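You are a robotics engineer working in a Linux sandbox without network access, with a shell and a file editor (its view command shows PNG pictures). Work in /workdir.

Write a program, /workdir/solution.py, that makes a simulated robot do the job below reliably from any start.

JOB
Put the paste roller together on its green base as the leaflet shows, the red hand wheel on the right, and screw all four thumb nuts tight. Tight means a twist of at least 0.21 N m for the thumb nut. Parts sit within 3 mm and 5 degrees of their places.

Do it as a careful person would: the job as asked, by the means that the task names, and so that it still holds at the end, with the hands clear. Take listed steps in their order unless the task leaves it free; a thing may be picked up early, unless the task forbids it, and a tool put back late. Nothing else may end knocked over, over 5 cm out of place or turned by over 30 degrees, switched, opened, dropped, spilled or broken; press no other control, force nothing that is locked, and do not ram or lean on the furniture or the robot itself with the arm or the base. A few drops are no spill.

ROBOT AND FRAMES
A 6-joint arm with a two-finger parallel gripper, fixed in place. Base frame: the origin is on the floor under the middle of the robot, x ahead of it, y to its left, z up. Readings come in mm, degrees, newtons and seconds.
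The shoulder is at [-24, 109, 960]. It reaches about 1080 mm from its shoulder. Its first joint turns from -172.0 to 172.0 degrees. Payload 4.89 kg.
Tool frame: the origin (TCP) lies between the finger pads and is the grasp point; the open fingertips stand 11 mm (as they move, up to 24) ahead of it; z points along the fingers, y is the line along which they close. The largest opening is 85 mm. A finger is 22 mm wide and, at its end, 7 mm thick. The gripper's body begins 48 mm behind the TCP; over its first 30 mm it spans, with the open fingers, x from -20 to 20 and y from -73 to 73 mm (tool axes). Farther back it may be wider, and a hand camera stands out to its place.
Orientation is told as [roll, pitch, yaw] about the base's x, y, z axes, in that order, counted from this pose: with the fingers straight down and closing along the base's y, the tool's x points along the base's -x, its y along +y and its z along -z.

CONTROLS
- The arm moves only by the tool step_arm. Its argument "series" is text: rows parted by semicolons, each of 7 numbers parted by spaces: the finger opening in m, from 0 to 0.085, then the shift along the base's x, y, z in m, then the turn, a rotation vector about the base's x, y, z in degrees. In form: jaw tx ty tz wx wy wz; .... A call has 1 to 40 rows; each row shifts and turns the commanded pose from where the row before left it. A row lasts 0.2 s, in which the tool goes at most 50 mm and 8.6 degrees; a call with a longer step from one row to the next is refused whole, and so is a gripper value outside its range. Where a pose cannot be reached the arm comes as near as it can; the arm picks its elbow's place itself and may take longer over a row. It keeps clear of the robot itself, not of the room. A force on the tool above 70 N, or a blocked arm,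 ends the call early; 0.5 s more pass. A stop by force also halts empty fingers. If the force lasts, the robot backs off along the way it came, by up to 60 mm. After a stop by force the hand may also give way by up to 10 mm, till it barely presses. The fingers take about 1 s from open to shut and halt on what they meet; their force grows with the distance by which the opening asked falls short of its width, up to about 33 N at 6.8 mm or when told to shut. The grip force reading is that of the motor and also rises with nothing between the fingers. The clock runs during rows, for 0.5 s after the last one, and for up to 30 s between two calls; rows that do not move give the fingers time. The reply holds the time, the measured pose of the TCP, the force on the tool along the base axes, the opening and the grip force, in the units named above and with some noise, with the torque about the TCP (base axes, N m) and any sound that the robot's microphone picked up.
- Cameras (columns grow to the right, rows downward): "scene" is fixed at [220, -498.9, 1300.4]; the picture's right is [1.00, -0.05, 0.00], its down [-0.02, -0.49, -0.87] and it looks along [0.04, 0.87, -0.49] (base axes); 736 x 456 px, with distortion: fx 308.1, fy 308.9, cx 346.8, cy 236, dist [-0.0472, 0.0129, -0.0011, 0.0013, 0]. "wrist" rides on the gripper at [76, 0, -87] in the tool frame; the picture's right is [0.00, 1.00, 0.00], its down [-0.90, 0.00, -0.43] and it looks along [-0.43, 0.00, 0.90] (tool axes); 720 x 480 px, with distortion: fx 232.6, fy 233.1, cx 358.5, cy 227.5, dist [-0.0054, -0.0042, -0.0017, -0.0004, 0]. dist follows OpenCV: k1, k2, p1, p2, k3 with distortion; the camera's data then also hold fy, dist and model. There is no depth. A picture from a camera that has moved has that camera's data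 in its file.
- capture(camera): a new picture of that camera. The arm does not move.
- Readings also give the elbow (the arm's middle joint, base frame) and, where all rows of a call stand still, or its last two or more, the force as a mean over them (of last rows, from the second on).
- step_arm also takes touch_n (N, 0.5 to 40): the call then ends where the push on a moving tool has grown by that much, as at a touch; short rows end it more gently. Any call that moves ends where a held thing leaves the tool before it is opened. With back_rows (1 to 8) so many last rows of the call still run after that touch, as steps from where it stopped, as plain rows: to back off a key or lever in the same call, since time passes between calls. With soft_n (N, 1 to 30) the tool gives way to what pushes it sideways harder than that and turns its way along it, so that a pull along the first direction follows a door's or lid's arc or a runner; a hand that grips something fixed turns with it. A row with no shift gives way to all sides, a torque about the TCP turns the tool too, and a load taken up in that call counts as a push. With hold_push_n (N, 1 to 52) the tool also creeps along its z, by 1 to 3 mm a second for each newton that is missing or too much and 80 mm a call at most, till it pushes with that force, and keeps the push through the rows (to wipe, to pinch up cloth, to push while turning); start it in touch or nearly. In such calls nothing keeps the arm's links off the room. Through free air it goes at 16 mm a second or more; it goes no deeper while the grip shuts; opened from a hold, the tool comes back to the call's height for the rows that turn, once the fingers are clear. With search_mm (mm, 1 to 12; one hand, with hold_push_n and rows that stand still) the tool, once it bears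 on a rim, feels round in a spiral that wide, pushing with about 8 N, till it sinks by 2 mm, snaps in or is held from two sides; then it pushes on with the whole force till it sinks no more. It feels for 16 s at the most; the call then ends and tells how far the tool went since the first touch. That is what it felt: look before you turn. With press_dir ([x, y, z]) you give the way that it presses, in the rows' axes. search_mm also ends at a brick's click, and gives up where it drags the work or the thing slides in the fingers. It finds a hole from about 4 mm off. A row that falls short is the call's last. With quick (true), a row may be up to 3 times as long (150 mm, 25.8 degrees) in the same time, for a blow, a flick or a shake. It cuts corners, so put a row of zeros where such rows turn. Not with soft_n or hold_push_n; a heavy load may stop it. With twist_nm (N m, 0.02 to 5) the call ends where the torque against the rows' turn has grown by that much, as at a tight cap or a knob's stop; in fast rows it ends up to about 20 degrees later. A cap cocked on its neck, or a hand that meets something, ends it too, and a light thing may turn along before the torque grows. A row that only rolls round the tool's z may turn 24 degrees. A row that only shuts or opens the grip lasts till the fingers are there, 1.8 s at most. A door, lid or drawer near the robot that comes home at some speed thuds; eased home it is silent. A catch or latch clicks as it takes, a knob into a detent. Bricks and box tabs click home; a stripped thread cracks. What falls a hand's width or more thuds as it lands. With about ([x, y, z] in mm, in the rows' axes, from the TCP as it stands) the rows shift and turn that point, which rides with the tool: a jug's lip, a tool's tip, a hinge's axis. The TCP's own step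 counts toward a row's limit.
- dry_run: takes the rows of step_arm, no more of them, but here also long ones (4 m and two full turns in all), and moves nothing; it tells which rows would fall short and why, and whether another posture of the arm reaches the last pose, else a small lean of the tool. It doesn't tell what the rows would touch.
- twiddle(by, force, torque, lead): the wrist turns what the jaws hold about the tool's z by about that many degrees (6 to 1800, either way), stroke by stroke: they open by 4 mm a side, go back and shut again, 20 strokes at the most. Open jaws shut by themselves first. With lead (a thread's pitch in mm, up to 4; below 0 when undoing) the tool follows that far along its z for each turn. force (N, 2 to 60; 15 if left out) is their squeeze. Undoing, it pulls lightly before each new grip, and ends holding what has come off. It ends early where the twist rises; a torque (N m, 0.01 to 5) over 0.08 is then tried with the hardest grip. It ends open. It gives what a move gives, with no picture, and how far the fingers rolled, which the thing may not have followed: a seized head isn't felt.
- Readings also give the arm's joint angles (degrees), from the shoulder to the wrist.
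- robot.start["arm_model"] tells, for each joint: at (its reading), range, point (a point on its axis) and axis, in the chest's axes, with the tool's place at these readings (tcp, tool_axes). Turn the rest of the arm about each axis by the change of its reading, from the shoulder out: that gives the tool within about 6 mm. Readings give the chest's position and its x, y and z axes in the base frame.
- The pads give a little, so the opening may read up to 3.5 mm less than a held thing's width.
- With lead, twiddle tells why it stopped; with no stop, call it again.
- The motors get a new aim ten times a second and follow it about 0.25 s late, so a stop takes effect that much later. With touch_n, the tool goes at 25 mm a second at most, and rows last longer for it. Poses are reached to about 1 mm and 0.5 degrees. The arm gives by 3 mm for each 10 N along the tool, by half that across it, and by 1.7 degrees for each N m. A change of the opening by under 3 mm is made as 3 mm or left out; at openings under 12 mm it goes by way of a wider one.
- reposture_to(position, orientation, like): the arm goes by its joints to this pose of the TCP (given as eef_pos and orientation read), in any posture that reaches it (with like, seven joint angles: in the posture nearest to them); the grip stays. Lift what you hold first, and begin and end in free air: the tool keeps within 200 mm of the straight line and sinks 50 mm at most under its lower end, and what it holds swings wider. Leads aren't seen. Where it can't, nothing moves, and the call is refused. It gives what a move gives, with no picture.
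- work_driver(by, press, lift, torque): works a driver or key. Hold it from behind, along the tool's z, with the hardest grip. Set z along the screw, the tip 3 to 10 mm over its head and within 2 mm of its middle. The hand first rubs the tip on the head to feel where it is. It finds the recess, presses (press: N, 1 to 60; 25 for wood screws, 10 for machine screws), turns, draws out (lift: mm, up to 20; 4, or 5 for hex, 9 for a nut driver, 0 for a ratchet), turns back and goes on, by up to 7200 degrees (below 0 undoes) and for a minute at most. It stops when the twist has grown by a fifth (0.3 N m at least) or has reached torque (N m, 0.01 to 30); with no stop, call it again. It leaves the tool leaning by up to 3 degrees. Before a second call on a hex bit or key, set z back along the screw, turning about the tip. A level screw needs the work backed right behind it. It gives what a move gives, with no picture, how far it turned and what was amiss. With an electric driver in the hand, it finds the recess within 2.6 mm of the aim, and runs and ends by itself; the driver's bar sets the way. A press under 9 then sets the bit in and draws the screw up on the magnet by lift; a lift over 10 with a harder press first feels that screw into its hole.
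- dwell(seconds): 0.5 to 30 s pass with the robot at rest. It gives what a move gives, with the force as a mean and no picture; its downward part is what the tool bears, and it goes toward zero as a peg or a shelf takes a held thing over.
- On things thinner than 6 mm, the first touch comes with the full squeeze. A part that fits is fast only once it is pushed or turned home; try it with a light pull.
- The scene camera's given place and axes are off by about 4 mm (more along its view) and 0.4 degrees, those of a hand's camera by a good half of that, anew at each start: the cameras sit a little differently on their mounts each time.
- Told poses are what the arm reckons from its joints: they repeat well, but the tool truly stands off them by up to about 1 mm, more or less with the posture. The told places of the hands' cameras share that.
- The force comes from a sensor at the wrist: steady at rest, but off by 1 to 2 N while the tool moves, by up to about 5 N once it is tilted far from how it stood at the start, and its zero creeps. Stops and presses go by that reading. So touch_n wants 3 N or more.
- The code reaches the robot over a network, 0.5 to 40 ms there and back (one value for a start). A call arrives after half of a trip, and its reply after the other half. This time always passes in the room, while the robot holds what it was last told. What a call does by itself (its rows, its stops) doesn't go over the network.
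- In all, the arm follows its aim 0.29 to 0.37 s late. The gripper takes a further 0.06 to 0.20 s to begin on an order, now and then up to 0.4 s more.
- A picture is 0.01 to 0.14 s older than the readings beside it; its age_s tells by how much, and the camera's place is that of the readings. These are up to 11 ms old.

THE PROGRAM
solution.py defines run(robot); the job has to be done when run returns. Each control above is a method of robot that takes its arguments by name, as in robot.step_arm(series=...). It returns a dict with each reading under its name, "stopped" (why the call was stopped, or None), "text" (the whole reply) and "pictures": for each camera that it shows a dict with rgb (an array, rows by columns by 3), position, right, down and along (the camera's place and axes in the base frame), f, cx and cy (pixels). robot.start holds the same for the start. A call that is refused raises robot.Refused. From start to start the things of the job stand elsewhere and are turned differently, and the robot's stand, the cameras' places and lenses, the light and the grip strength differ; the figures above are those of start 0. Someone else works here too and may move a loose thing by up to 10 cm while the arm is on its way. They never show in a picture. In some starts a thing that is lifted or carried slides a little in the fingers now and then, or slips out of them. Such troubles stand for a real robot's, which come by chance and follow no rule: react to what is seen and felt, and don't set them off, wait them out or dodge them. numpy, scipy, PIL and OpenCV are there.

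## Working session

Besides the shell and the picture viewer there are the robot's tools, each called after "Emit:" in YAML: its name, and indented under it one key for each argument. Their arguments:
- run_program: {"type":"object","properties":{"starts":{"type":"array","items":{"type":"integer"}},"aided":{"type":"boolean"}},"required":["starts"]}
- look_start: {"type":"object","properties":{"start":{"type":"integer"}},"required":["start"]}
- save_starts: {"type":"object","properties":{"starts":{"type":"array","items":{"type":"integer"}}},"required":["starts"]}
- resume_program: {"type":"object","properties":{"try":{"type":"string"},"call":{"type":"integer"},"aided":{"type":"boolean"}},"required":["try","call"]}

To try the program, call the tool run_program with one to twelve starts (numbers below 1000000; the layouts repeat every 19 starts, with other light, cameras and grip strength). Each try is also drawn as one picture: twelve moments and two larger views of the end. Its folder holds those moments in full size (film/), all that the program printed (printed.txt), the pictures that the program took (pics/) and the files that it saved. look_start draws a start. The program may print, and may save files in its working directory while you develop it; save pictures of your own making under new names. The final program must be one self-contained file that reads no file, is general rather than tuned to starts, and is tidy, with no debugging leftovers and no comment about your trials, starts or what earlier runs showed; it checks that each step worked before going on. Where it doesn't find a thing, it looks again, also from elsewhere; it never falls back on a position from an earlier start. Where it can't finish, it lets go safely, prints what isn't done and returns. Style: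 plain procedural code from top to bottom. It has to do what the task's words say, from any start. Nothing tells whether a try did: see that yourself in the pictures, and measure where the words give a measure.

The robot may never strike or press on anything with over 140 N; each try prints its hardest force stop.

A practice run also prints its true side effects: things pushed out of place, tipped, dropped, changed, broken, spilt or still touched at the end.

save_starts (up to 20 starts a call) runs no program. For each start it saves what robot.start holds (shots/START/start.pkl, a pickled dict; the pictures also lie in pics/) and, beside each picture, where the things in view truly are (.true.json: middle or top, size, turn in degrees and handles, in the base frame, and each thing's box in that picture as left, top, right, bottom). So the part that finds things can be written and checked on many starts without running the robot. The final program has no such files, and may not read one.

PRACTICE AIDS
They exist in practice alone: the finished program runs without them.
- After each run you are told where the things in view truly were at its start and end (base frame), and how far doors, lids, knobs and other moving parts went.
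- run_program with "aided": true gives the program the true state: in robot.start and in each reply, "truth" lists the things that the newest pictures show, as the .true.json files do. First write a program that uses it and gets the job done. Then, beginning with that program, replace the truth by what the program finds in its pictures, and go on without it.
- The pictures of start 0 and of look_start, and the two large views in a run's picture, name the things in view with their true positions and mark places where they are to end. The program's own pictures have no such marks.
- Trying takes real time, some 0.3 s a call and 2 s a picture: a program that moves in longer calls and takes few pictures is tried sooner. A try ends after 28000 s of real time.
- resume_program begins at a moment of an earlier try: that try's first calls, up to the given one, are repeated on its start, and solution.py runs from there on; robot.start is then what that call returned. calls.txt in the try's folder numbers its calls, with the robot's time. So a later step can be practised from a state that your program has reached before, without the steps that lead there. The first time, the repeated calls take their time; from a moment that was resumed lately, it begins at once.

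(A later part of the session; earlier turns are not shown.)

```bash
cd /workdir && sed -n 1,330p solution.py
```

```text
"""Assembles the paste roller. Lengths are in mm, angles in degrees, poses are 4 x 4 matrices.

The "hand" frame sits at the TCP: z points up the fingers, y is the closing line, the camera is at -x.
A "thing" is a dict with a kind (a key of SHAPES) and a pose.
"""
import itertools

import cv2
import numpy as np
from scipy.ndimage import binary_fill_holes
from scipy.optimize import least_squares
from scipy.spatial.transform import Rotation

S = {}  # the robot and all that is known about the bench


# ---------------------------------------------------------------- poses

def pose(x=0.0, y=0.0, z=0.0, yaw=0.0, pitch=0.0, roll=0.0):
    T = np.eye(4)
    T[:3, :3] = Rotation.from_euler('ZYX', [yaw, pitch, roll], degrees=True).as_matrix()
    T[:3, 3] = x, y, z
    return T


def nudge(q):
    """The pose for a shift q[:3] and a rotation vector q[3:6]."""
    T = np.eye(4)
    T[:3, :3] = cv2.Rodrigues(np.radians(np.array(q[3:6], float)))[0]
    T[:3, 3] = q[:3]
    return T


def inv(T):
    return np.linalg.inv(T)


def apply(T, points):
    return np.asarray(points, float) @ T[:3, :3].T + T[:3, 3]


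def angles(T):
    """Yaw, pitch and roll of a pose."""
    return np.degrees([np.arctan2(T[1, 0], T[0, 0]), np.arcsin(np.clip(-T[2, 0], -1, 1)),
                       np.arctan2(T[2, 1], T[2, 2])])


def rotvec(R):
    return Rotation.from_matrix(R[:3, :3]).as_rotvec(degrees=True)


def raised(T, dz):
    return nudge([0, 0, dz, 0, 0, 0]) @ T


def wrap(angle, period=360.0):
    return (angle + period / 2) % period - period / 2


def unit(v):
    return v / (np.linalg.norm(v, axis=-1, keepdims=True) + 1e-12)


def swing(a, b):
    """The rotation vector that takes one direction to another."""
    axis = np.cross(a, b)
    return unit(axis) * np.degrees(np.arctan2(np.linalg.norm(axis), np.dot(a, b)))


def apart(A, B):
    return np.linalg.norm(A[:3, 3] - B[:3, 3])


# ---------------------------------------------------------------- shapes of the parts

def prism(outline, lo, hi, axis=2, smooth=False):
    """A convex solid: an anticlockwise outline drawn out along an axis, as face planes and edges."""
    order = [(k - axis + 2) % 3 for k in range(3)]
    a = np.array(outline, float)
    b = np.roll(a, -1, 0)
    side = np.c_[unit(np.c_[b[:, 1] - a[:, 1], a[:, 0] - b[:, 0]]), np.zeros(len(a))][:, order]
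    up = np.eye(3)[axis]
    low, high = (np.c_[a, np.full(len(a), h)][:, order] for h in (lo, hi))
    edges = []
    for k in range(len(a)):
        after = (k + 1) % len(a)
        edges += [(low[k], low[after], -up, side[k], False), (high[k], high[after], up, side[k], False),
                  (low[k], high[k], side[k - 1], side[k], smooth)]
    corners = np.vstack([low, high])
    middle = corners.mean(0)
    return {'normals': np.vstack([side, up, -up]), 'limits': np.r_[(side * low).sum(1), hi, -lo], 'edges': edges,
            'corners': corners, 'middle': middle, 'radius': np.linalg.norm(corners - middle, axis=1).max()}


def box(x0, x1, y0, y1, z0, z1):
    (x0, x1), (y0, y1) = sorted((x0, x1)), sorted((y0, y1))
    return prism([(x0, y0), (x1, y0), (x1, y1), (x0, y1)], z0, z1)


def ring(u, v, radius, sides):
    turn = np.arange(sides) * 2 * np.pi / sides
    return np.c_[u + radius * np.cos(turn), v + radius * np.sin(turn)]


def rod(u, v, radius, lo, hi, axis=2):
    return prism(ring(u, v, radius, 32 if radius > 10 else 16), min(lo, hi), max(lo, hi), axis, True)


def outside(solid, points):
    """About how far the points lie outside a solid; below zero inside it."""
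    return (points @ solid['normals'].T - solid['limits']).max(-1)


def shape(solids, bores=(), spacing=3.0, lowest=-99.0):
    """A part's solids, with points on its edges and its bores' rims; if it is upright, those above `lowest` count."""
    rows = []
    for solid in solids:
        for a, b, n1, n2, smooth in solid['edges']:
            length = np.linalg.norm(b - a)
            count = max(1, int(length / spacing))
            rows += [np.r_[a + (b - a) * (k + 0.5) / count, (b - a) / length, n1, n2, smooth] for k in range(count)]
    rows = np.array(rows)
    for solid, sign in itertools.product(solids, (0.1, -0.1)):
        rows = rows[outside(solid, rows[:, :3] + sign * (rows[:, 6:9] - rows[:, 9:12])) > -1e-6]
    rows = list(rows)
    for x, y, z, radius, up in bores:
        rows += [np.r_[x + radius * c, y + radius * s, z, -s, c, 0, 0, 0, up, 0, 0, up, 0]
                 for c, s in ring(0, 0, 1, 16)]
    rows = np.array(rows)
    return {'solids': solids, 'points': rows[:, :3], 'along': rows[:, 3:6], 'n1': rows[:, 6:9], 'n2': rows[:, 9:12],
            'smooth': rows[:, 12] > 0, 'upper': rows[:, 2] > lowest,
            'corners': np.vstack([solid['corners'] for solid in solids])}


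SIDES = (-1, 1)
CORNERS = list(itertools.product(SIDES, SIDES))
AXLE = [rod(0, 0, 6, -107.6, 107.6, 0)] + [rod(0, 0, 8.5, 78 * s, 82.6 * s, 0) for s in SIDES]
SHAPES = {
    'base': shape([box(-124.8, 124.8, -89.4, 64.7, 0, 15.5)]
                  + [rod(95 * a, 38 * b, 3.9, 15.5, 128.5) for a, b in CORNERS]
                  + [rod(55 * s, -76.6, 5.8, 15.5, 45) for s in SIDES], spacing=4, lowest=13),
    'trough': shape([box(-65, 65, 26.3 * s, 29 * s, 0, 28) for s in SIDES]
                    + [box(62.3 * s, 65 * s, -29, 29, 0, 28) for s in SIDES]
                    + [box(-65, 65, -29, 29, 0, 3)], lowest=27),
    'cheek': shape([box(-6.6, 6.6, -11, 11, 0, 30)] + [box(22.4 * s, 29.6 * s, -11, 11, 0, 35.5) for s in SIDES]
                   + [box(a * s, b * s, -11, 11, 0, 82) for s in SIDES for a, b in ((6.6, 22.4), (29.6, 52))],
                   [(38 * s, 0, 82, 4.8, 1) for s in SIDES], lowest=10),
    'feed plate': shape([box(-83, 83, 22, 28, 0, 6), box(-104, 104, 22, 28, 6, 24), box(-75, 75, -28, 28, 24, 27),
                         box(-75, 75, -28, -24, 0, 24)], lowest=23.5),
    'scraper': shape([box(-83, 83, -3, 3, 0, 6), box(-104, 104, -3, 3, 6, 24)]),
    'drum': shape([rod(0, 0, 27.5, 115, 125, 0), rod(0, 0, 22, -55, 55, 0), rod(0, 0, 6, 107.6, 115, 0)] + AXLE),
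    'block': shape([box(-11.7, 11.7, -6, 6, 0, 25)] + [box(11.7 * s, 15 * s, -12, 12, 4, 21) for s in SIDES],
                   spacing=1.5, lowest=6),
    'roller': shape([rod(0, 0, 15, -55, 55, 0)] + AXLE),
    'bridge': shape([box(-52, 52, -11, 11, 0, 12)], [(38 * s, 0, 12, 4.8, 1) for s in SIDES], lowest=11.5),
    'nut': shape([prism(ring(0, 0, 14.2, 10), 3, 15.3), rod(0, 0, 8, 0, 3)], [(0, 0, 15.3, 4.2, 1), (0, 0, 0, 4.2, -1)],
                 spacing=2, lowest=14.5),
    'open pads': shape([box(-11, 10.8, 42.6 * s, 49.2 * s, -10.1, 27.4) for s in SIDES], spacing=1.5),
    'rack': shape([box(58 * s, 68 * s, -70, 100, -32, 2) for s in SIDES]),
    'carton': shape([box(-25, 25, -47, 47, 0, 131.5), box(-34, 34, -63, 63, 0, 27), box(-50, 50, -74, 74, 0, 14)],
                    lowest=130),
    'leaflet': shape([prism(np.add([(0, 0), (10, 0), (25, 26), (15, 26)], (15 * k, 26 * k)), -210, 210, 0)
                      for k in range(10)], spacing=8),
}
COLOURS = {  # bounds of log(red / green), of log(blue / green) and of log(green / white)
    'green': (-0.8, -0.12, -0.4, 0.08, -9, 9), 'blue': (-0.8, -0.06, 0.22, 1.2, -9, 9),
    'brass': (-0.05, 0.36, -2.0, -0.42, -9, 9), 'orange': (0.56, 1.1, -0.8, -0.15, -9, 9),
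    'red': (0.6, 2.0, -0.2, 0.3, -9, 9), 'grey': (-0.1, 0.13, -0.2, 0.12, -9, 9),
    'black': (-0.1, 0.15, -0.2, 0.12, -9, -0.35), 'tan': (0.0, 0.22, -0.8, -0.3, -9, 9),
}
LOOKS = {  # the colours of a thing's first solid and of the rest, the height of a telling section, and its symmetry
    'base': (['green'], 13, 360), 'trough': (['grey'], 27, 180), 'cheek': (['green'], 81, 180),
    'feed plate': (['grey'], 26, 360), 'scraper': (['blue'], 22, 180), 'drum': (['red', 'grey'], 0, 360),
    'block': (['brass'], 20, 180), 'roller': (['orange', 'grey'], 10, 180), 'bridge': (['grey'], 11, 180),
    'nut': (['black', 'brass'], 14, 36), 'carton': (['tan'], 129, 180), 'leaflet': (['grey'], 1, 360),
}
MIRRORING = {'drum': 0.8}  # the share of its edges that such a part shows at best
ON_TABLE = (9, 9, 0.6, 0.01, 0.01, 15)  # how far a guess at a resting thing's pose may be off
IN_HAND = (3, 0.2, 3, 0.1, 3, 0.2)  # the same for a part between the fingers
ANYHOW = (6,) * 6  # and for one that lies askew
TIGHT = 0.21  # N m
TRAVEL_HEIGHT, CARRY_HEIGHT = 150, 38  # above the table, of the empty hand and of a part
STRAY = 130  # how far outside the area in which the parts were laid out one may get to
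PITCH, RUN_DOWN = 1.25, 7  # the studs' thread, and how far a nut goes down it
STEPS = (  # the leaflet's order: the part, its seat on the base, and how far above the seat it begins to engage
    [('trough', pose(0, 0, 16), 6)] + [('cheek', pose(95 * s, 0, 16, 90), 113) for s in SIDES]
    + [('feed plate', pose(0, -51, 45), 53), ('scraper', pose(0, 26, 45), 53), ('drum', pose(0, 0, 52), 55)]
    + [('block', pose(95 * s, 0, 58), 40) for s in SIDES] + [('roller', pose(0, 0, 89), 18)]
    + [('bridge', pose(95 * s, 0, 98, 90), 31) for s in SIDES]
    + [('nut', pose(95 * a, 38 * b, 110 + RUN_DOWN), 12) for a, b in CORNERS])
GRIPS = {  # a part's width, the heights on it for the fingertips, and how far off its middle it may be taken
    'trough': (58, (8, 17), 30), 'cheek': (22, (54, 64), 15), 'feed plate': (56, (9, 17), 50),
    'scraper': (6, (7, 18), 60), 'drum': (44, (-9,), 30), 'block': (30, (13,), 0), 'roller': (30, (-11,), 30),
    'bridge': (22, (2.5,), 12), 'nut': (27, (3,), 0),
}
LET_GO = {'drum': 34, 'block': 12}  # the fingers may find no room nearer than this to the seat
EITHER_WAY_UP = ('block', 'bridge')
FALLEN = {  # the pitch and roll at which a part may lie on the table, other than as it is laid out
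    'trough': [(0, 90), (0, 180), (90, 0)], 'cheek': [(0, 90), (0, 180), (90, 0)], 'block': [(0, 90), (90, 0)],
    'feed plate': [(0, 90), (0, -90), (0, 180)], 'scraper': [(0, 90), (0, 180), (90, 0)], 'drum': [(-1.8, 0)],
    'roller': [(0, 0)], 'bridge': [(0, 90), (90, 0)], 'nut': [(0, 90), (0, 180)],
}


def middle_of(kind):
    corners = SHAPES[kind]['corners']
    return (corners.min(0) + corners.max(0)) / 2


def of_kind(*kinds):
    return [thing for thing in S['things'] if thing['kind'] in kinds]


def besides(*things):
    return [other for other in S['things'] if not any(other is thing for thing in things)]


def assembly():
    return [thing for thing in S['things'] if thing.get('placed')]


def tip_depth(jaw):
    """How far the fingertips stand below the TCP at this opening."""
    return np.sqrt(57.15 ** 2 - (jaw / 2 - 5) ** 2) - 32.6


def hand_solids(jaw):
    """Solids round the body, the fingers at this opening and, last, the camera and the wrist, in the hand frame."""
    y, z = jaw / 2, -tip_depth(jaw)
    solids = [box(-13, 13, -23, 23, 50, 70), box(-30, 30, -36, 36, 62, 100), box(-38, 38, -38, 38, 100, 185),
              box(28, 53, -22, 22, 80, 118)]
    inner = [(y + 1, z + 39), (y + 14, z + 39), (y + 14, z + 49), (20, 81), (7, 73)]
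    outer = [(y + 14, z + 41), (y + 29, z + 45), (y + 33, z + 51), (61 + y / 5, 72 + y / 2), (48, 72 + y / 2)]
    for s in SIDES:
        solids += [box(-11, 11, y * s, (y + 7) * s, z, z + 40), box(-8, 8, y * s, (y + 13) * s, z + 6, z + 40),
                   prism(np.multiply(inner, [s, 1])[::s], -19.5, 19.5, 0),
                   prism(np.multiply(outer, [s, 1])[::s], -14, 14, 0)]
    return solids + [box(-100, -64, -15, 15, 80, 113), rod(0, 0, 62, 185, 305)]


# ---------------------------------------------------------------- pictures and edge fitting

def make_view(picture, hand, jaw):
    K = np.array([[picture['f'], 0, picture['cx']], [0, picture.get('fy', picture['f']), picture['cy']], [0, 0, 1]])
    size = picture['rgb'].shape[1::-1]
    maps = cv2.initUndistortRectifyMap(K, np.array(picture.get('dist', [0] * 5), float), None, K, size, cv2.CV_32FC1)
    rgb = cv2.remap(np.asarray(picture['rgb'], np.float32), *maps, cv2.INTER_CUBIC, borderMode=cv2.BORDER_REPLICATE)
    return {'rgb': np.maximum(cv2.GaussianBlur(rgb, (0, 0), 0.6), 0), 'K': K, 'size': np.array(size), 'hand': hand,
            'fingers': hand_solids(jaw)[:-2]}


def camera(view):
    return view['hand'] @ S['mount']


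def project(view, points):
    C = camera(view)
    local = (points - C[:3, 3]) @ C[:3, :3]
    return local[..., :2] / np.maximum(local[..., 2:], 1e-3) * np.diag(view['K'])[:2] + view['K'][:2, 2]


def sample(image, pixels):
    flat = np.ascontiguousarray(pixels, np.float32).reshape(len(pixels), -1, 2)
    values = cv2.remap(image, flat, None, cv2.INTER_LINEAR, borderMode=cv2.BORDER_REPLICATE)
    return values.reshape(pixels.shape[:-1] + image.shape[2:])


def hidden(solids, T, eye, points, grow):
    """Which points have one of the solids, grown by a margin, between themselves and the eye."""
    eye, points = apply(inv(T), eye), apply(inv(T), points)
    rays, blocked = points - eye, np.zeros(len(points), bool)
    ways = unit(rays)
    for solid in solids:
        to_solid = solid['middle'] - eye
        near = np.flatnonzero(to_solid @ to_solid - (ways @ to_solid) ** 2 < (solid['radius'] + 2 * abs(grow)) ** 2)
        if len(near):
            slope = rays[near] @ solid['normals'].T + 1e-9
            t = (solid['limits'] + grow - solid['normals'] @ eye) / slope
            blocked[near] |= np.where(slope < 0, t, 0).max(1, initial=0) < np.where(slope > 0, t, 1).min(1, initial=1)
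    return blocked


def in_sight(view, points, others):
    """Which points show in the view, past the gripper and the other things."""
    pixels, eye = project(view, points), camera(view)[:3, 3]
    seen = ((pixels > 6) & (pixels < view['size'] - 7)).all(1)
    seen[seen] = ~hidden(view['fingers'], view['hand'], eye, points[seen], 1.0)
    for other in others:
        seen[seen] = ~hidden(SHAPES[other['kind']]['solids'], other['pose'], eye, points[seen], 0.8)
    return seen


def visible_edges(view, kind, T, others):
    """Indices of a part's edge points that the view shows."""
    part, eye = SHAPES[kind], camera(view)[:3, 3]
    to_eye = apply(inv(T), eye) - part['points']
    front1, front2 = (to_eye * part['n1']).sum(1) > 0, (to_eye * part['n2']).sum(1) > 0
    end_on = abs((unit(to_eye) * part['along']).sum(1)) > 0.97
    facing = np.where(part['smooth'], front1 != front2, front1 | front2)
    index = np.flatnonzero(facing & ~end_on & (part['upper'] | (T[2, 2] < 0.97) | ('all edges' in view)))
    points = apply(T, (part['points'] + 0.05 * (part['n1'] + part['n2']))[index])
    return index[in_sight(view, points, others) & ~hidden(part['solids'], T, eye, points, -0.01)]


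def edge_pixels(view, kind, T, index):
    """Where edge points fall in the picture, with the directions along and across the edges."""
    part = SHAPES[kind]
    pixels = project(view, apply(T, part['points'][index]))
    along = unit(project(view, apply(T, part['points'][index] + 0.5 * part['along'][index])) - pixels)
    return pixels, along, along[:, ::-1] * [1, -1]


def find_edges(view, kind, T, index, reach):
    """For each edge point the picture's edge within `reach` pixels: its plane through the camera and a weight."""
    pixels, along, across = edge_pixels(view, kind, T, index)
    steps = np.arange(-reach - 1, reach + 1.1, 0.5)
    grid = (pixels[:, None, None] + steps[None, :, None, None] * across[:, None, None]
            + np.arange(-1.5, 2)[None, None, :, None] * along[:, None, None])
    profile = sample(view['rgb'], grid).mean(2)
    slope = np.linalg.norm(profile[:, 2:] - profile[:, :-2], axis=2)
    before, middle, after = slope[:, :-2], slope[:, 1:-1], slope[:, 2:]
    merit = ((middle >= before) & (middle >= after)) * np.sqrt(middle) * np.exp(-(steps[2:-2] / reach) ** 2)
    rows, best = np.arange(len(index)), merit.argmax(1)
    a, b, c = before[rows, best], middle[rows, best], after[rows, best]
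    offset = steps[2:-2][best] + np.clip(0.25 * (a - c) / (a - 2 * b + c - 1e-6), -0.5, 0.5)
    weight = np.clip(b / (1.5 + 0.03 * profile.mean((1, 2))) - 0.6, 0, 1) * (merit[rows, best] > 0)
    line = np.c_[across, -(across * pixels).sum(1) - offset]
    return line @ view['K'], weight
```

```bash
cd /workdir && sed -n 330,740p solution.py
```

```text
def edge_errors(in_camera, points, planes):
    """Distances in pixels of edge points from the edges found for them."""
    local = apply(in_camera, points)
    return (local * planes).sum(1) / local[:, 2]


def fit(group, views, slack, others=(), reaches=(4, 2.5, 1.5), frame=None):
    """Fits a rigid group of things to the edges in the views.

    `slack` tells how far it may be off along and about the axes of `frame` (level axes at the first thing if None).
    Returns the first thing's new pose, the share of the edges that agree with it, and their number.
    """
    frame = pose(*group[0]['pose'][:3, 3]) if frame is None else frame
    q, stiffness = np.zeros(6), 1 / np.array(slack, float) ** 2
    shown = [(view, thing['kind'], inv(frame) @ thing['pose'],
              visible_edges(view, thing['kind'], thing['pose'], [o for o in [*group, *others] if o is not thing]))
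             for view in views for thing in group]
    shown = [entry for entry in shown if len(entry[3]) > 3]
    if not shown:
        return group[0]['pose'], 0.0, 0
    for reach in reaches:
        found = [(inv(camera(view)), apply(T, SHAPES[kind]['points'][index]),
                  *find_edges(view, kind, frame @ nudge(q) @ T, index, reach)) for view, kind, T, index in shown]
        for _ in range(4):
            H, g, agree = np.diag(stiffness), stiffness * q, []
            for to_camera, points, planes, weight in found:
                A = to_camera @ frame @ nudge(q)
                error = edge_errors(A, points, planes)
                pull = planes @ A[:3, :3] / apply(A, points)[:, 2:]
                J = np.c_[pull, np.radians(np.cross(points, pull))]
                w = 10 / np.sqrt(len(error)) * weight / (1 + (3 * error / reach) ** 2)
                H, g = H + J.T @ (J * w[:, None]), g + J.T @ (w * error)
                agree.append(weight * (abs(error) < 0.8))
            q = q - np.linalg.solve(H, g)
    agree = np.concatenate(agree)
    share = agree.mean() / MIRRORING.get(group[0]['kind'], 1)
    return frame @ nudge(q) @ inv(frame) @ group[0]['pose'], share, len(agree)


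def best_fit(thing, starts, views, slack, frame=None):
    """The best of the fits of a thing that begin at these poses; of equal ones, the first."""
    fits = [fit([{**thing, 'pose': T}], views, slack, besides(thing), reaches, frame)
            for T in starts for reaches in ((6, 4, 2.5, 1.5), (2.5, 1.5))]
    return max(fits, key=lambda result: result[1] - 0.005 * apart(result[0], starts[0]))


# ---------------------------------------------------------------- finding things

def tint(rgb):
    """Colours in the terms of COLOURS."""
    return np.log((rgb + 4) / S['white']) @ np.array([[1, 0, 0], [-1, -1, 1], [0, 1, 0]], np.float32)


def balance_white(view):
    """Takes the camera's white from the bright, nearly grey pixels of a view."""
    S['white'] = 1
    pixels = view['rgb'].reshape(-1, 3)
    pixels = pixels[(pixels[:, 1] > np.median(pixels[:, 1])) & (pixels.max(1) < 245)]
    for width in (0.3, 0.15, 0.08):
        S['white'] = np.median(pixels[abs(tint(pixels)[:, :2]).max(1) < width], 0) + 4


def likeness(rgb, names):
    """From 0 to 1: how well colours suit one of these names."""
    tints = tint(rgb)
    inside = [np.minimum(tints - COLOURS[name][::2], COLOURS[name][1::2] - tints).min(-1) for name in names]
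    return np.clip(0.5 + np.max(inside, 0) / 0.08, 0, 1)


def colour_map(views, names, grid):
    """The likeness at a grid of places, as a mean over the views that show them."""
    points = grid.reshape(-1, 3)
    total, weights = np.zeros(len(points)), np.full(len(points), 1e-7)
    for view in views:
        weight = in_sight(view, points, ()) / ((points - camera(view)[:3, 3]) ** 2).sum(1)
        total += weight * likeness(sample(view['rgb'], project(view, grid)), names).ravel()
        weights += weight
    return (total / weights).reshape(grid.shape[:2]).astype(np.float32)


def level_grid(x, y, z, half, cell):
    steps = np.arange(-int(half / cell), int(half / cell) + 1) * cell
    return np.stack(np.broadcast_arrays(x + steps[:, None], y + steps[None, :], z), -1)


def guesses(views, kind, rest, around, half, count):
    """Poses, as (contrast, pose), at which a thing's cross-section stands out by its colour.

    `rest` is the thing's pose when it rests unturned at the origin of the table top.
    """
    corners = apply(rest, SHAPES[kind]['corners'])
    radius = np.hypot(corners[:, 0], corners[:, 1]).max()
    level = min(rest[2, 3] + LOOKS[kind][1], corners[:, 2].max() - 1) if rest[2, 2] > 0.9 else corners[:, 2].max() - 4
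    cell, step = (2.0 if radius < 130 else 4.0), np.clip(300 / radius, 3, 12)
    period = LOOKS[kind][2] if abs(rest[2, 2]) > 0.9 else 360
    grid = level_grid(*around[:2], S['table'] + level, half + radius + 12, cell)
    within = (abs(grid[..., :2] - around[:2]).max(-1) < half) & (on_map(S['bench'], grid) > -STRAY)
    colours = colour_map(views, LOOKS[kind][0][:1 if kind == 'roller' else 2], grid)
    patch, peaks = level_grid(0, 0, level, radius + 12, cell), []
    for yaw in np.arange(0, period - 1, step):
        local = apply(inv(pose(yaw=yaw) @ rest), patch)
        gap = np.min([outside(solid, local) for solid in SHAPES[kind]['solids']
                      if apply(rest, solid['corners'])[:, 2].max() > level], 0)
        body = binary_fill_holes(gap < 0)
        rim = (gap > 2) & (gap < 9) & ~body
        contrast = cv2.filter2D(colours, -1, body / body.sum() - rim / rim.sum(), borderType=cv2.BORDER_CONSTANT)
        tops = (contrast >= cv2.dilate(contrast, np.ones((9, 9)))) & (contrast > 0.15) & within
        peaks += [(contrast[i, j], *grid[i, j, :2], yaw) for i, j in np.argwhere(tops)]
    kept = []
    for peak in sorted(peaks, reverse=True):
        if len(kept) < count and all(np.hypot(peak[1] - x, peak[2] - y) > radius / 2
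                                     or abs(wrap(peak[3] - yaw, period)) > period / 5 for _, x, y, yaw in kept):
            kept.append(peak)
    return [(contrast, pose(x, y, S['table'], yaw) @ rest) for contrast, x, y, yaw in kept]


def overlap(a, b):
    """Whether two things would take up the same room."""
    middles = [apply(inv(two['pose']) @ one['pose'], [solid['middle'] for solid in SHAPES[one['kind']]['solids']])
               for one, two in ((a, b), (b, a))]
    return any(outside(solid, points).min() < 3 for points, thing in zip(middles, (b, a))
               for solid in SHAPES[thing['kind']]['solids'])


def nearest(views, T):
    return sorted(views, key=lambda view: apart(camera(view), T))[:6]


def detect(views, kind, rests, around, half, others, count=1):
    """Up to `count` things of a kind within `half` mm of a place, found by colour and confirmed by their edges."""
    fits = []
    for rest in rests:
        for contrast, T in guesses(views, kind, rest, around, half, 3 + 5 * count):
            T, share, edges = fit([{'kind': kind, 'pose': T}], nearest(views, T), ON_TABLE, others, (6, 4, 2.5, 1.5))
            if share > 0.4 and edges > 30:
                fits.append({'kind': kind, 'pose': T, 'score': share * np.sqrt(contrast)})
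    found = []
    for thing in sorted(fits, key=lambda thing: -thing['score']):
        if len(found) < count and thing['score'] > 0.2 and not any(overlap(thing, other) for other in found + others):
            found.append(thing)
    return found


def colour_share(views, kind, T, others):
    """How much of a part at T has its colours in the views.

    Bright metal is grey only where it faces up, and grey counts for little in front of other grey things.
    """
    part, names = SHAPES[kind], LOOKS[kind][0]
    metal = names == ['grey']
    own = (part['points'] - 1.4 * (part['n1'] + part['n2']))[
        np.maximum(part['n1'] @ T[2, :3], part['n2'] @ T[2, :3]) > (0.55 if metal else -2)]
    own = own[::max(1, len(own) // 100)]
    inner, in_first, shown = apply(T, own), outside(part['solids'][0], own) < 0, []
    for view in views:
        eye, rgb = camera(view)[:3, 3], sample(view['rgb'], project(view, inner))
        first, rest = (hidden(solids, T, eye, inner, 0) for solids in (part['solids'][:1], part['solids'][1:]))
        alike = np.where(first & ~(in_first & rest), likeness(rgb, names[:1]), likeness(rgb, names[-1:]))
        for other in others:
            if metal and 'grey' in LOOKS.get(other['kind'], [()])[0]:
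                before = hidden(SHAPES[other['kind']]['solids'], other['pose'], eye, 2 * inner - eye, 2)
                alike[before] = np.minimum(alike[before], 0.3)
        shown += list(alike[in_sight(view, inner, others)])
    return sum(shown) / (len(shown) + 0.1 * len(inner) * len(views))


def credit(views, kind, T, slack):
    """Fits a guess at a part's pose. Returns how well its edges and colours bear it out, and the fitted pose."""
    part, views = SHAPES[kind], nearest(views, T)
    others = [other for other in S['things'] if other['kind'] in ('base', 'leaflet') or apart(other['pose'], T) < 220]
    T, share, edges = fit([{'kind': kind, 'pose': T}], views, slack, others, (6, 4, 2.5, 1.5),
                          pose(*apply(T, middle_of(kind))))
    inner = apply(T, part['points'] - 1.4 * (part['n1'] + part['n2']))[::max(1, len(part['points']) // 100)]
    amiss = (inner[:, 2] < S['table'] - 1) | (on_map(S['bench'], inner.mean(0)) < -STRAY)
    for other in others:
        local = apply(inv(other['pose']), inner)
        for solid in SHAPES[other['kind']]['solids'] * (other['kind'] != 'rack'):
            amiss |= outside(solid, local) < -0.5
    afloat = max(0, (inner[:, 2] - on_map(skyline(others), inner)).min() - 4)
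    possible = max(0, 1 - 3 * amiss.mean()) / (1 + (afloat / 20) ** 2)
    return possible * share * edges / (edges + 15) * np.sqrt(colour_share(views, kind, T, others)), T


def hunt(views, kind, seeds):
    """The best (credit, pose) for a part that may lie anyhow, by trying changes to the best poses so far."""
    random, centre = np.random.default_rng(0), pose(*middle_of(kind))
    size = np.ptp(SHAPES[kind]['corners'], axis=0)
    spread = np.r_[8, 8, 8, np.minimum(30, 1000 / np.maximum(np.roll(size, 1), np.roll(size, 2)))]
    pool = []
    for scale in (1, 1, 1, 0.7, 0.7, 0.4, 0.4, 0):
        ranked = sorted(pool + [credit(views, kind, T, ANYHOW) for T in seeds], key=lambda entry: -entry[0])
        pool = []
        for score, T in ranked:
            if len(pool) < 6 and all(apart(T @ centre, other @ centre) > 6 for _, other in pool):
                pool.append((score, T))
        seeds = [T @ centre @ nudge(random.normal(size=6) * spread * scale) @ inv(centre)
                 for (_, T), count in zip(pool, (16, 10, 6, 6, 4, 4)) for _ in range(count)]
    return max(pool, key=lambda entry: entry[0], default=(0, None))


def best_flip(views, kind, T):
    """Of a pose and its half turns about the part's axes, the one that most edges bear out."""
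    centre, close = pose(*middle_of(kind)), [{**view, 'all edges': True} for view in nearest(views, T)]
    flips, merits = [T] + [T @ centre @ nudge([0, 0, 0, *turn]) @ inv(centre) for turn in 180 * np.eye(3)], []
    for flip in flips:
        _, share, edges = fit([{'kind': kind, 'pose': flip}], close, (0.5,) * 6, S['things'], (2.5, 1.5))
        faint = kind == 'trough' and flip[2, 2] > 0.7  # the edges inside it show poorly
        merits.append(edges * (share - 0.4) * (1.6 if faint else 1))
    slack = ON_TABLE if abs(T[2, :3]).max() > 0.999 else ANYHOW
    return credit(views, kind, flips[np.argmax(merits)], slack)[1] if max(merits) > merits[0] + 5 else T


def pad_shift(view):
    """The shift at which the edges of the open pads show most strongly in a view taken in the hand's frame."""
    index = visible_edges(view, 'open pads', pose(), [])[::2]
    across = edge_pixels(view, 'open pads', pose(), index)[2]
    shifts = np.mgrid[-6:6:0.6, -6:6:0.6, -10:10:0.6].reshape(3, -1).T
    pixels = project(view, SHAPES['open pads']['points'][index] + shifts[:, None])
    contrast = np.linalg.norm(sample(view['rgb'], pixels + across) - sample(view['rgb'], pixels - across), axis=2)
    return shifts[np.sqrt(contrast).mean(1).argmax()]


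def calibrate(views, things):
    """Refines the camera's mount, the table's height and the things' poses till views with open fingers all agree."""
    def state(q):
        shifts = [nudge([x, y, q[6], 0, 0, turn]) for x, y, turn in q[7:].reshape(-1, 3)]
        return S['mount'] @ nudge(q[:6]), [thing['pose'] @ shift for thing, shift in zip(things, shifts)]

    def errors(q):
        mount, poses = state(q)
        return np.concatenate([weight * edge_errors(inv(hand @ mount) @ (poses + [pose()])[k], points, planes)
                               for k, hand, points, planes, weight in found] + [0.05 * q])

    pads = {**views[0], 'rgb': np.mean([view['rgb'] for view in views], 0), 'hand': pose(), 'fingers': []}
    S['mount'] = pose(*-pad_shift(pads)) @ S['mount']
    for reach in (9, 6, 4, 3, 2, 1.5):
        index = visible_edges(pads, 'open pads', pose(), [])
        edges = find_edges(pads, 'open pads', pose(), index, 1.5)
        found = 3 * [(-1, pose(), SHAPES['open pads']['points'][index], *edges)]
        for view, (k, thing) in itertools.product(views, enumerate(things)):
            kind, T = thing['kind'], thing['pose']
            index = visible_edges(view, kind, T, besides(thing))[::2]
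            if len(index) > 3 and apart(camera(view), T) < 380:
                found.append((k, view['hand'], SHAPES[kind]['points'][index], *find_edges(view, kind, T, index, reach)))
        q = least_squares(errors, np.zeros(7 + 3 * len(things)), loss='cauchy', f_scale=reach / 4, max_nfev=12).x
        S['mount'], poses = state(q)
        S['table'] += q[6]
        for thing, T in zip(things, poses):
            thing['pose'] = T


# ---------------------------------------------------------------- moving the arm

def spare_reach(H):
    """How much the arm could still stretch with the hand at H."""
    wrist = H[:3, 3] + 242 * H[:3, 2] - S['shoulder']
    turn = np.arctan2(wrist[1], wrist[0]) - np.arcsin(134 / np.hypot(*wrist[:2]))
    sideways = np.array([-np.sin(turn), np.cos(turn), 0])
    return 809 - np.linalg.norm(wrist - 134 * sideways - 100 * unit(np.cross(sideways, H[:3, 2])))


def turned(T, vector, about=None):
    """The pose turned by a rotation vector in the base's axes, about a point or its own origin."""
    centre = pose(*(T[:3, 3] if about is None else about))
    return centre @ nudge([0, 0, 0, *vector]) @ inv(centre) @ T


def leaned(H):
    """The hand pose with the fingers pointing outward just so far that the arm reaches it."""
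    axis = unit(np.cross(H[:3, 3] - S['shoulder'], [0, 0, 1]))
    for _ in range(50):
        if spare_reach(H) >= 0:
            break
        H = turned(H, axis)
    return H


def unfold(H):
    """A hand pose as position, lean vector and turn about the fingers, in which moves are straight lines."""
    lean = swing([0, 0, 1], H[:3, 2])
    return np.r_[H[:3, 3], lean, angles(turned(H, -lean))[0]]


def fold(q):
    return nudge(q) @ pose(yaw=q[6])


def note(reply):
    """Takes over the readings, and with them whether the part is still held."""
    S['reply'], S['width'] = reply, reply['grip_width']
    S['hand'] = pose(*reply['eef_pos'], *reply['orientation'][::-1])
    if S['held']:
        S['held']['pose'] = S['hand'] @ S['in hand']
        if abs(S['width'] - S['held width']) > 4:
            print('The', S['held']['kind'], 'has slipped out of the fingers.')
            S['held'] = None


def move(*path, jaw=None, pace=40.0, still=0, **guard):
    """Takes the hand through poses, `pace` mm a row, then rests `still` rows. False if it was stopped on the way."""
    S['jaw'] = S['jaw'] if jaw is None else float(np.clip(jaw, 0, 85))
    aims, rows, spin = [S['aim']], [], 22 if guard.get('quick') else min(7, pace / 2)
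    for goal in path:
        a, b = unfold(aims[-1]), unfold(goal)
        count = int(np.ceil(max(np.linalg.norm(b[:3] - a[:3]) / pace, np.linalg.norm(b[3:] - a[3:]) / spin) - 0.01))
        aims += [fold(q) for q in np.linspace(a, b, count + 1)[1:]]
    for aim in aims[1:] + aims[-1:] * still:
        shift, turn = np.round(aim[:3, 3] - S['aim'][:3, 3], 1), np.round(rotvec(aim @ inv(S['aim'])), 2)
        S['aim'] = turned(pose(*shift) @ S['aim'], turn)  # the robot takes shifts in whole tenths of a millimetre
        rows.append(' '.join('%.4f' % value for value in (S['jaw'] / 1000, *shift / 1000, *turn)))
    for first in range(0, len(rows), 40):
        note(S['robot'].step_arm(series='; '.join(rows[first:first + 40]), **guard))
        if S['reply']['stopped']:
            S['aim'] = S['hand']
            return False
    return True


def renew_aim():
    """With the hand free and at rest: takes its measured pose for the commanded one if the two have come apart."""
    if apart(S['aim'], S['hand']) > 1.4 or np.linalg.norm(rotvec(S['aim'] @ inv(S['hand']))) > 0.8:
        S['aim'] = S['hand']


def look():
    """A view through the wrist camera; the arm has to be at rest."""
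    return make_view(S['robot'].capture(camera='wrist')['pictures']['wrist'], S['hand'], S['width'])


def hand_points(jaw):
    """Points on the surface of the hand."""
    points = []
    for solid in hand_solids(min(jaw, 85)):
        low, high = solid['corners'].min(0), solid['corners'].max(0)
        counts = np.ceil((high - low) / (5 if low[2] < 90 else 12)).astype(int) + 1
        grid = np.array(list(itertools.product(*map(np.linspace, low, high, counts))))
        points += [solid['corners'], grid[abs(outside(solid, grid) + 0.5) < 2]]
    return np.vstack(points)


def cells(points):
    """The cells of the bench's map under these points, as column and row."""
    return np.clip(np.round(points[..., :2] / 5 + [0, 160]), 0, 319).astype(np.int32)


def on_map(values, points):
    return values[cells(points)[..., 1], cells(points)[..., 0]]


def skyline(things):
    """A map of the bench with the height of the things, each widened by 15 mm."""
    heights = np.full((320, 320), S['table'], np.float32)
    solids = [apply(thing['pose'], solid['corners']) for thing in things for solid in SHAPES[thing['kind']]['solids']]
    for corners in sorted(solids, key=lambda corners: corners[:, 2].max()):
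        cv2.fillConvexPoly(heights, cv2.convexHull(cells(corners)), float(corners[:, 2].max()))
    return cv2.dilate(heights, np.ones((7, 7)))


def route(stops, pace):
    """Hand poses along straight lines over the stops, as low as the hand and what it holds clear all things."""
    line = [unfold(stops[0])]
    for stop in stops[1:]:
        way = unfold(stop) - line[-1]
        count = int(max(np.hypot(*way[:2]) / pace, np.linalg.norm(way[3:]) / 7) + 1)
        line += list(np.linspace(line[-1], line[-1] + way, count + 1)[1:])
    if S['held']:
        points = np.vstack([hand_points(S['jaw']), apply(S['in hand'], SHAPES[S['held']['kind']]['points'])])
    else:
        points = np.vstack([hand_points(jaw) for jaw in (0, 45, 85)])
    floor = np.maximum(skyline(besides(S['held']) + S['lost']) + (12 if S['held'] else 30),
                       S['table'] + (CARRY_HEIGHT if S['held'] else TRAVEL_HEIGHT))
    line, needed = np.array(line), []
    for q in line:
        there = apply(leaned(fold(q)), points)
        needed.append(q[2] + (on_map(floor, there) - there[:, 2]).max())
    needed[0], needed[-1] = max(needed[0], line[0, 2]), max(needed[-1], line[-1, 2])
    gone = np.r_[0, np.cumsum(np.hypot(*np.diff(line[:, :2], axis=0).T))]
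    line[:, 2] = (needed - 1.7 * abs(gone[:, None] - gone)).max(1)
    return [fold(q) for q in line]


def plumb(H, z):
    """Poses from H straight up or down to the height z, leaning where the arm has to."""
    rise = z - H[2, 3]
    return [leaned(raised(H, dz)) for dz in np.linspace(0, rise, int(abs(rise) / 40) + 2)[1:]]


def travel(*stops, jaw=None):
    """Up, across over the stops and down to the last one, ending at rest; the opening changes on the way across."""
    pace, held = (20 if S['held'] else 40), S['held']
    across = route([S['aim'], *stops], pace)
    if not move(*plumb(S['aim'], across[0][2, 3]), pace=pace) or S['held'] is not held:
        return False
    renew_aim()
    path = [leaned(H) for H in across[1:]] + plumb(across[-1], stops[-1][2, 3])
    return move(*path, jaw=jaw, pace=pace, still=3) and S['held'] is held


def look_from(H):
    travel(H, jaw=85)
    if S['width'] < 83:
        move(still=3)
    return look()


# ---------------------------------------------------------------- surveying the bench

def find_base():
    """Finds the green base from high above, then calibrates the camera on it. Returns the views, or None."""
    for y in (100, -150, 350):
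```

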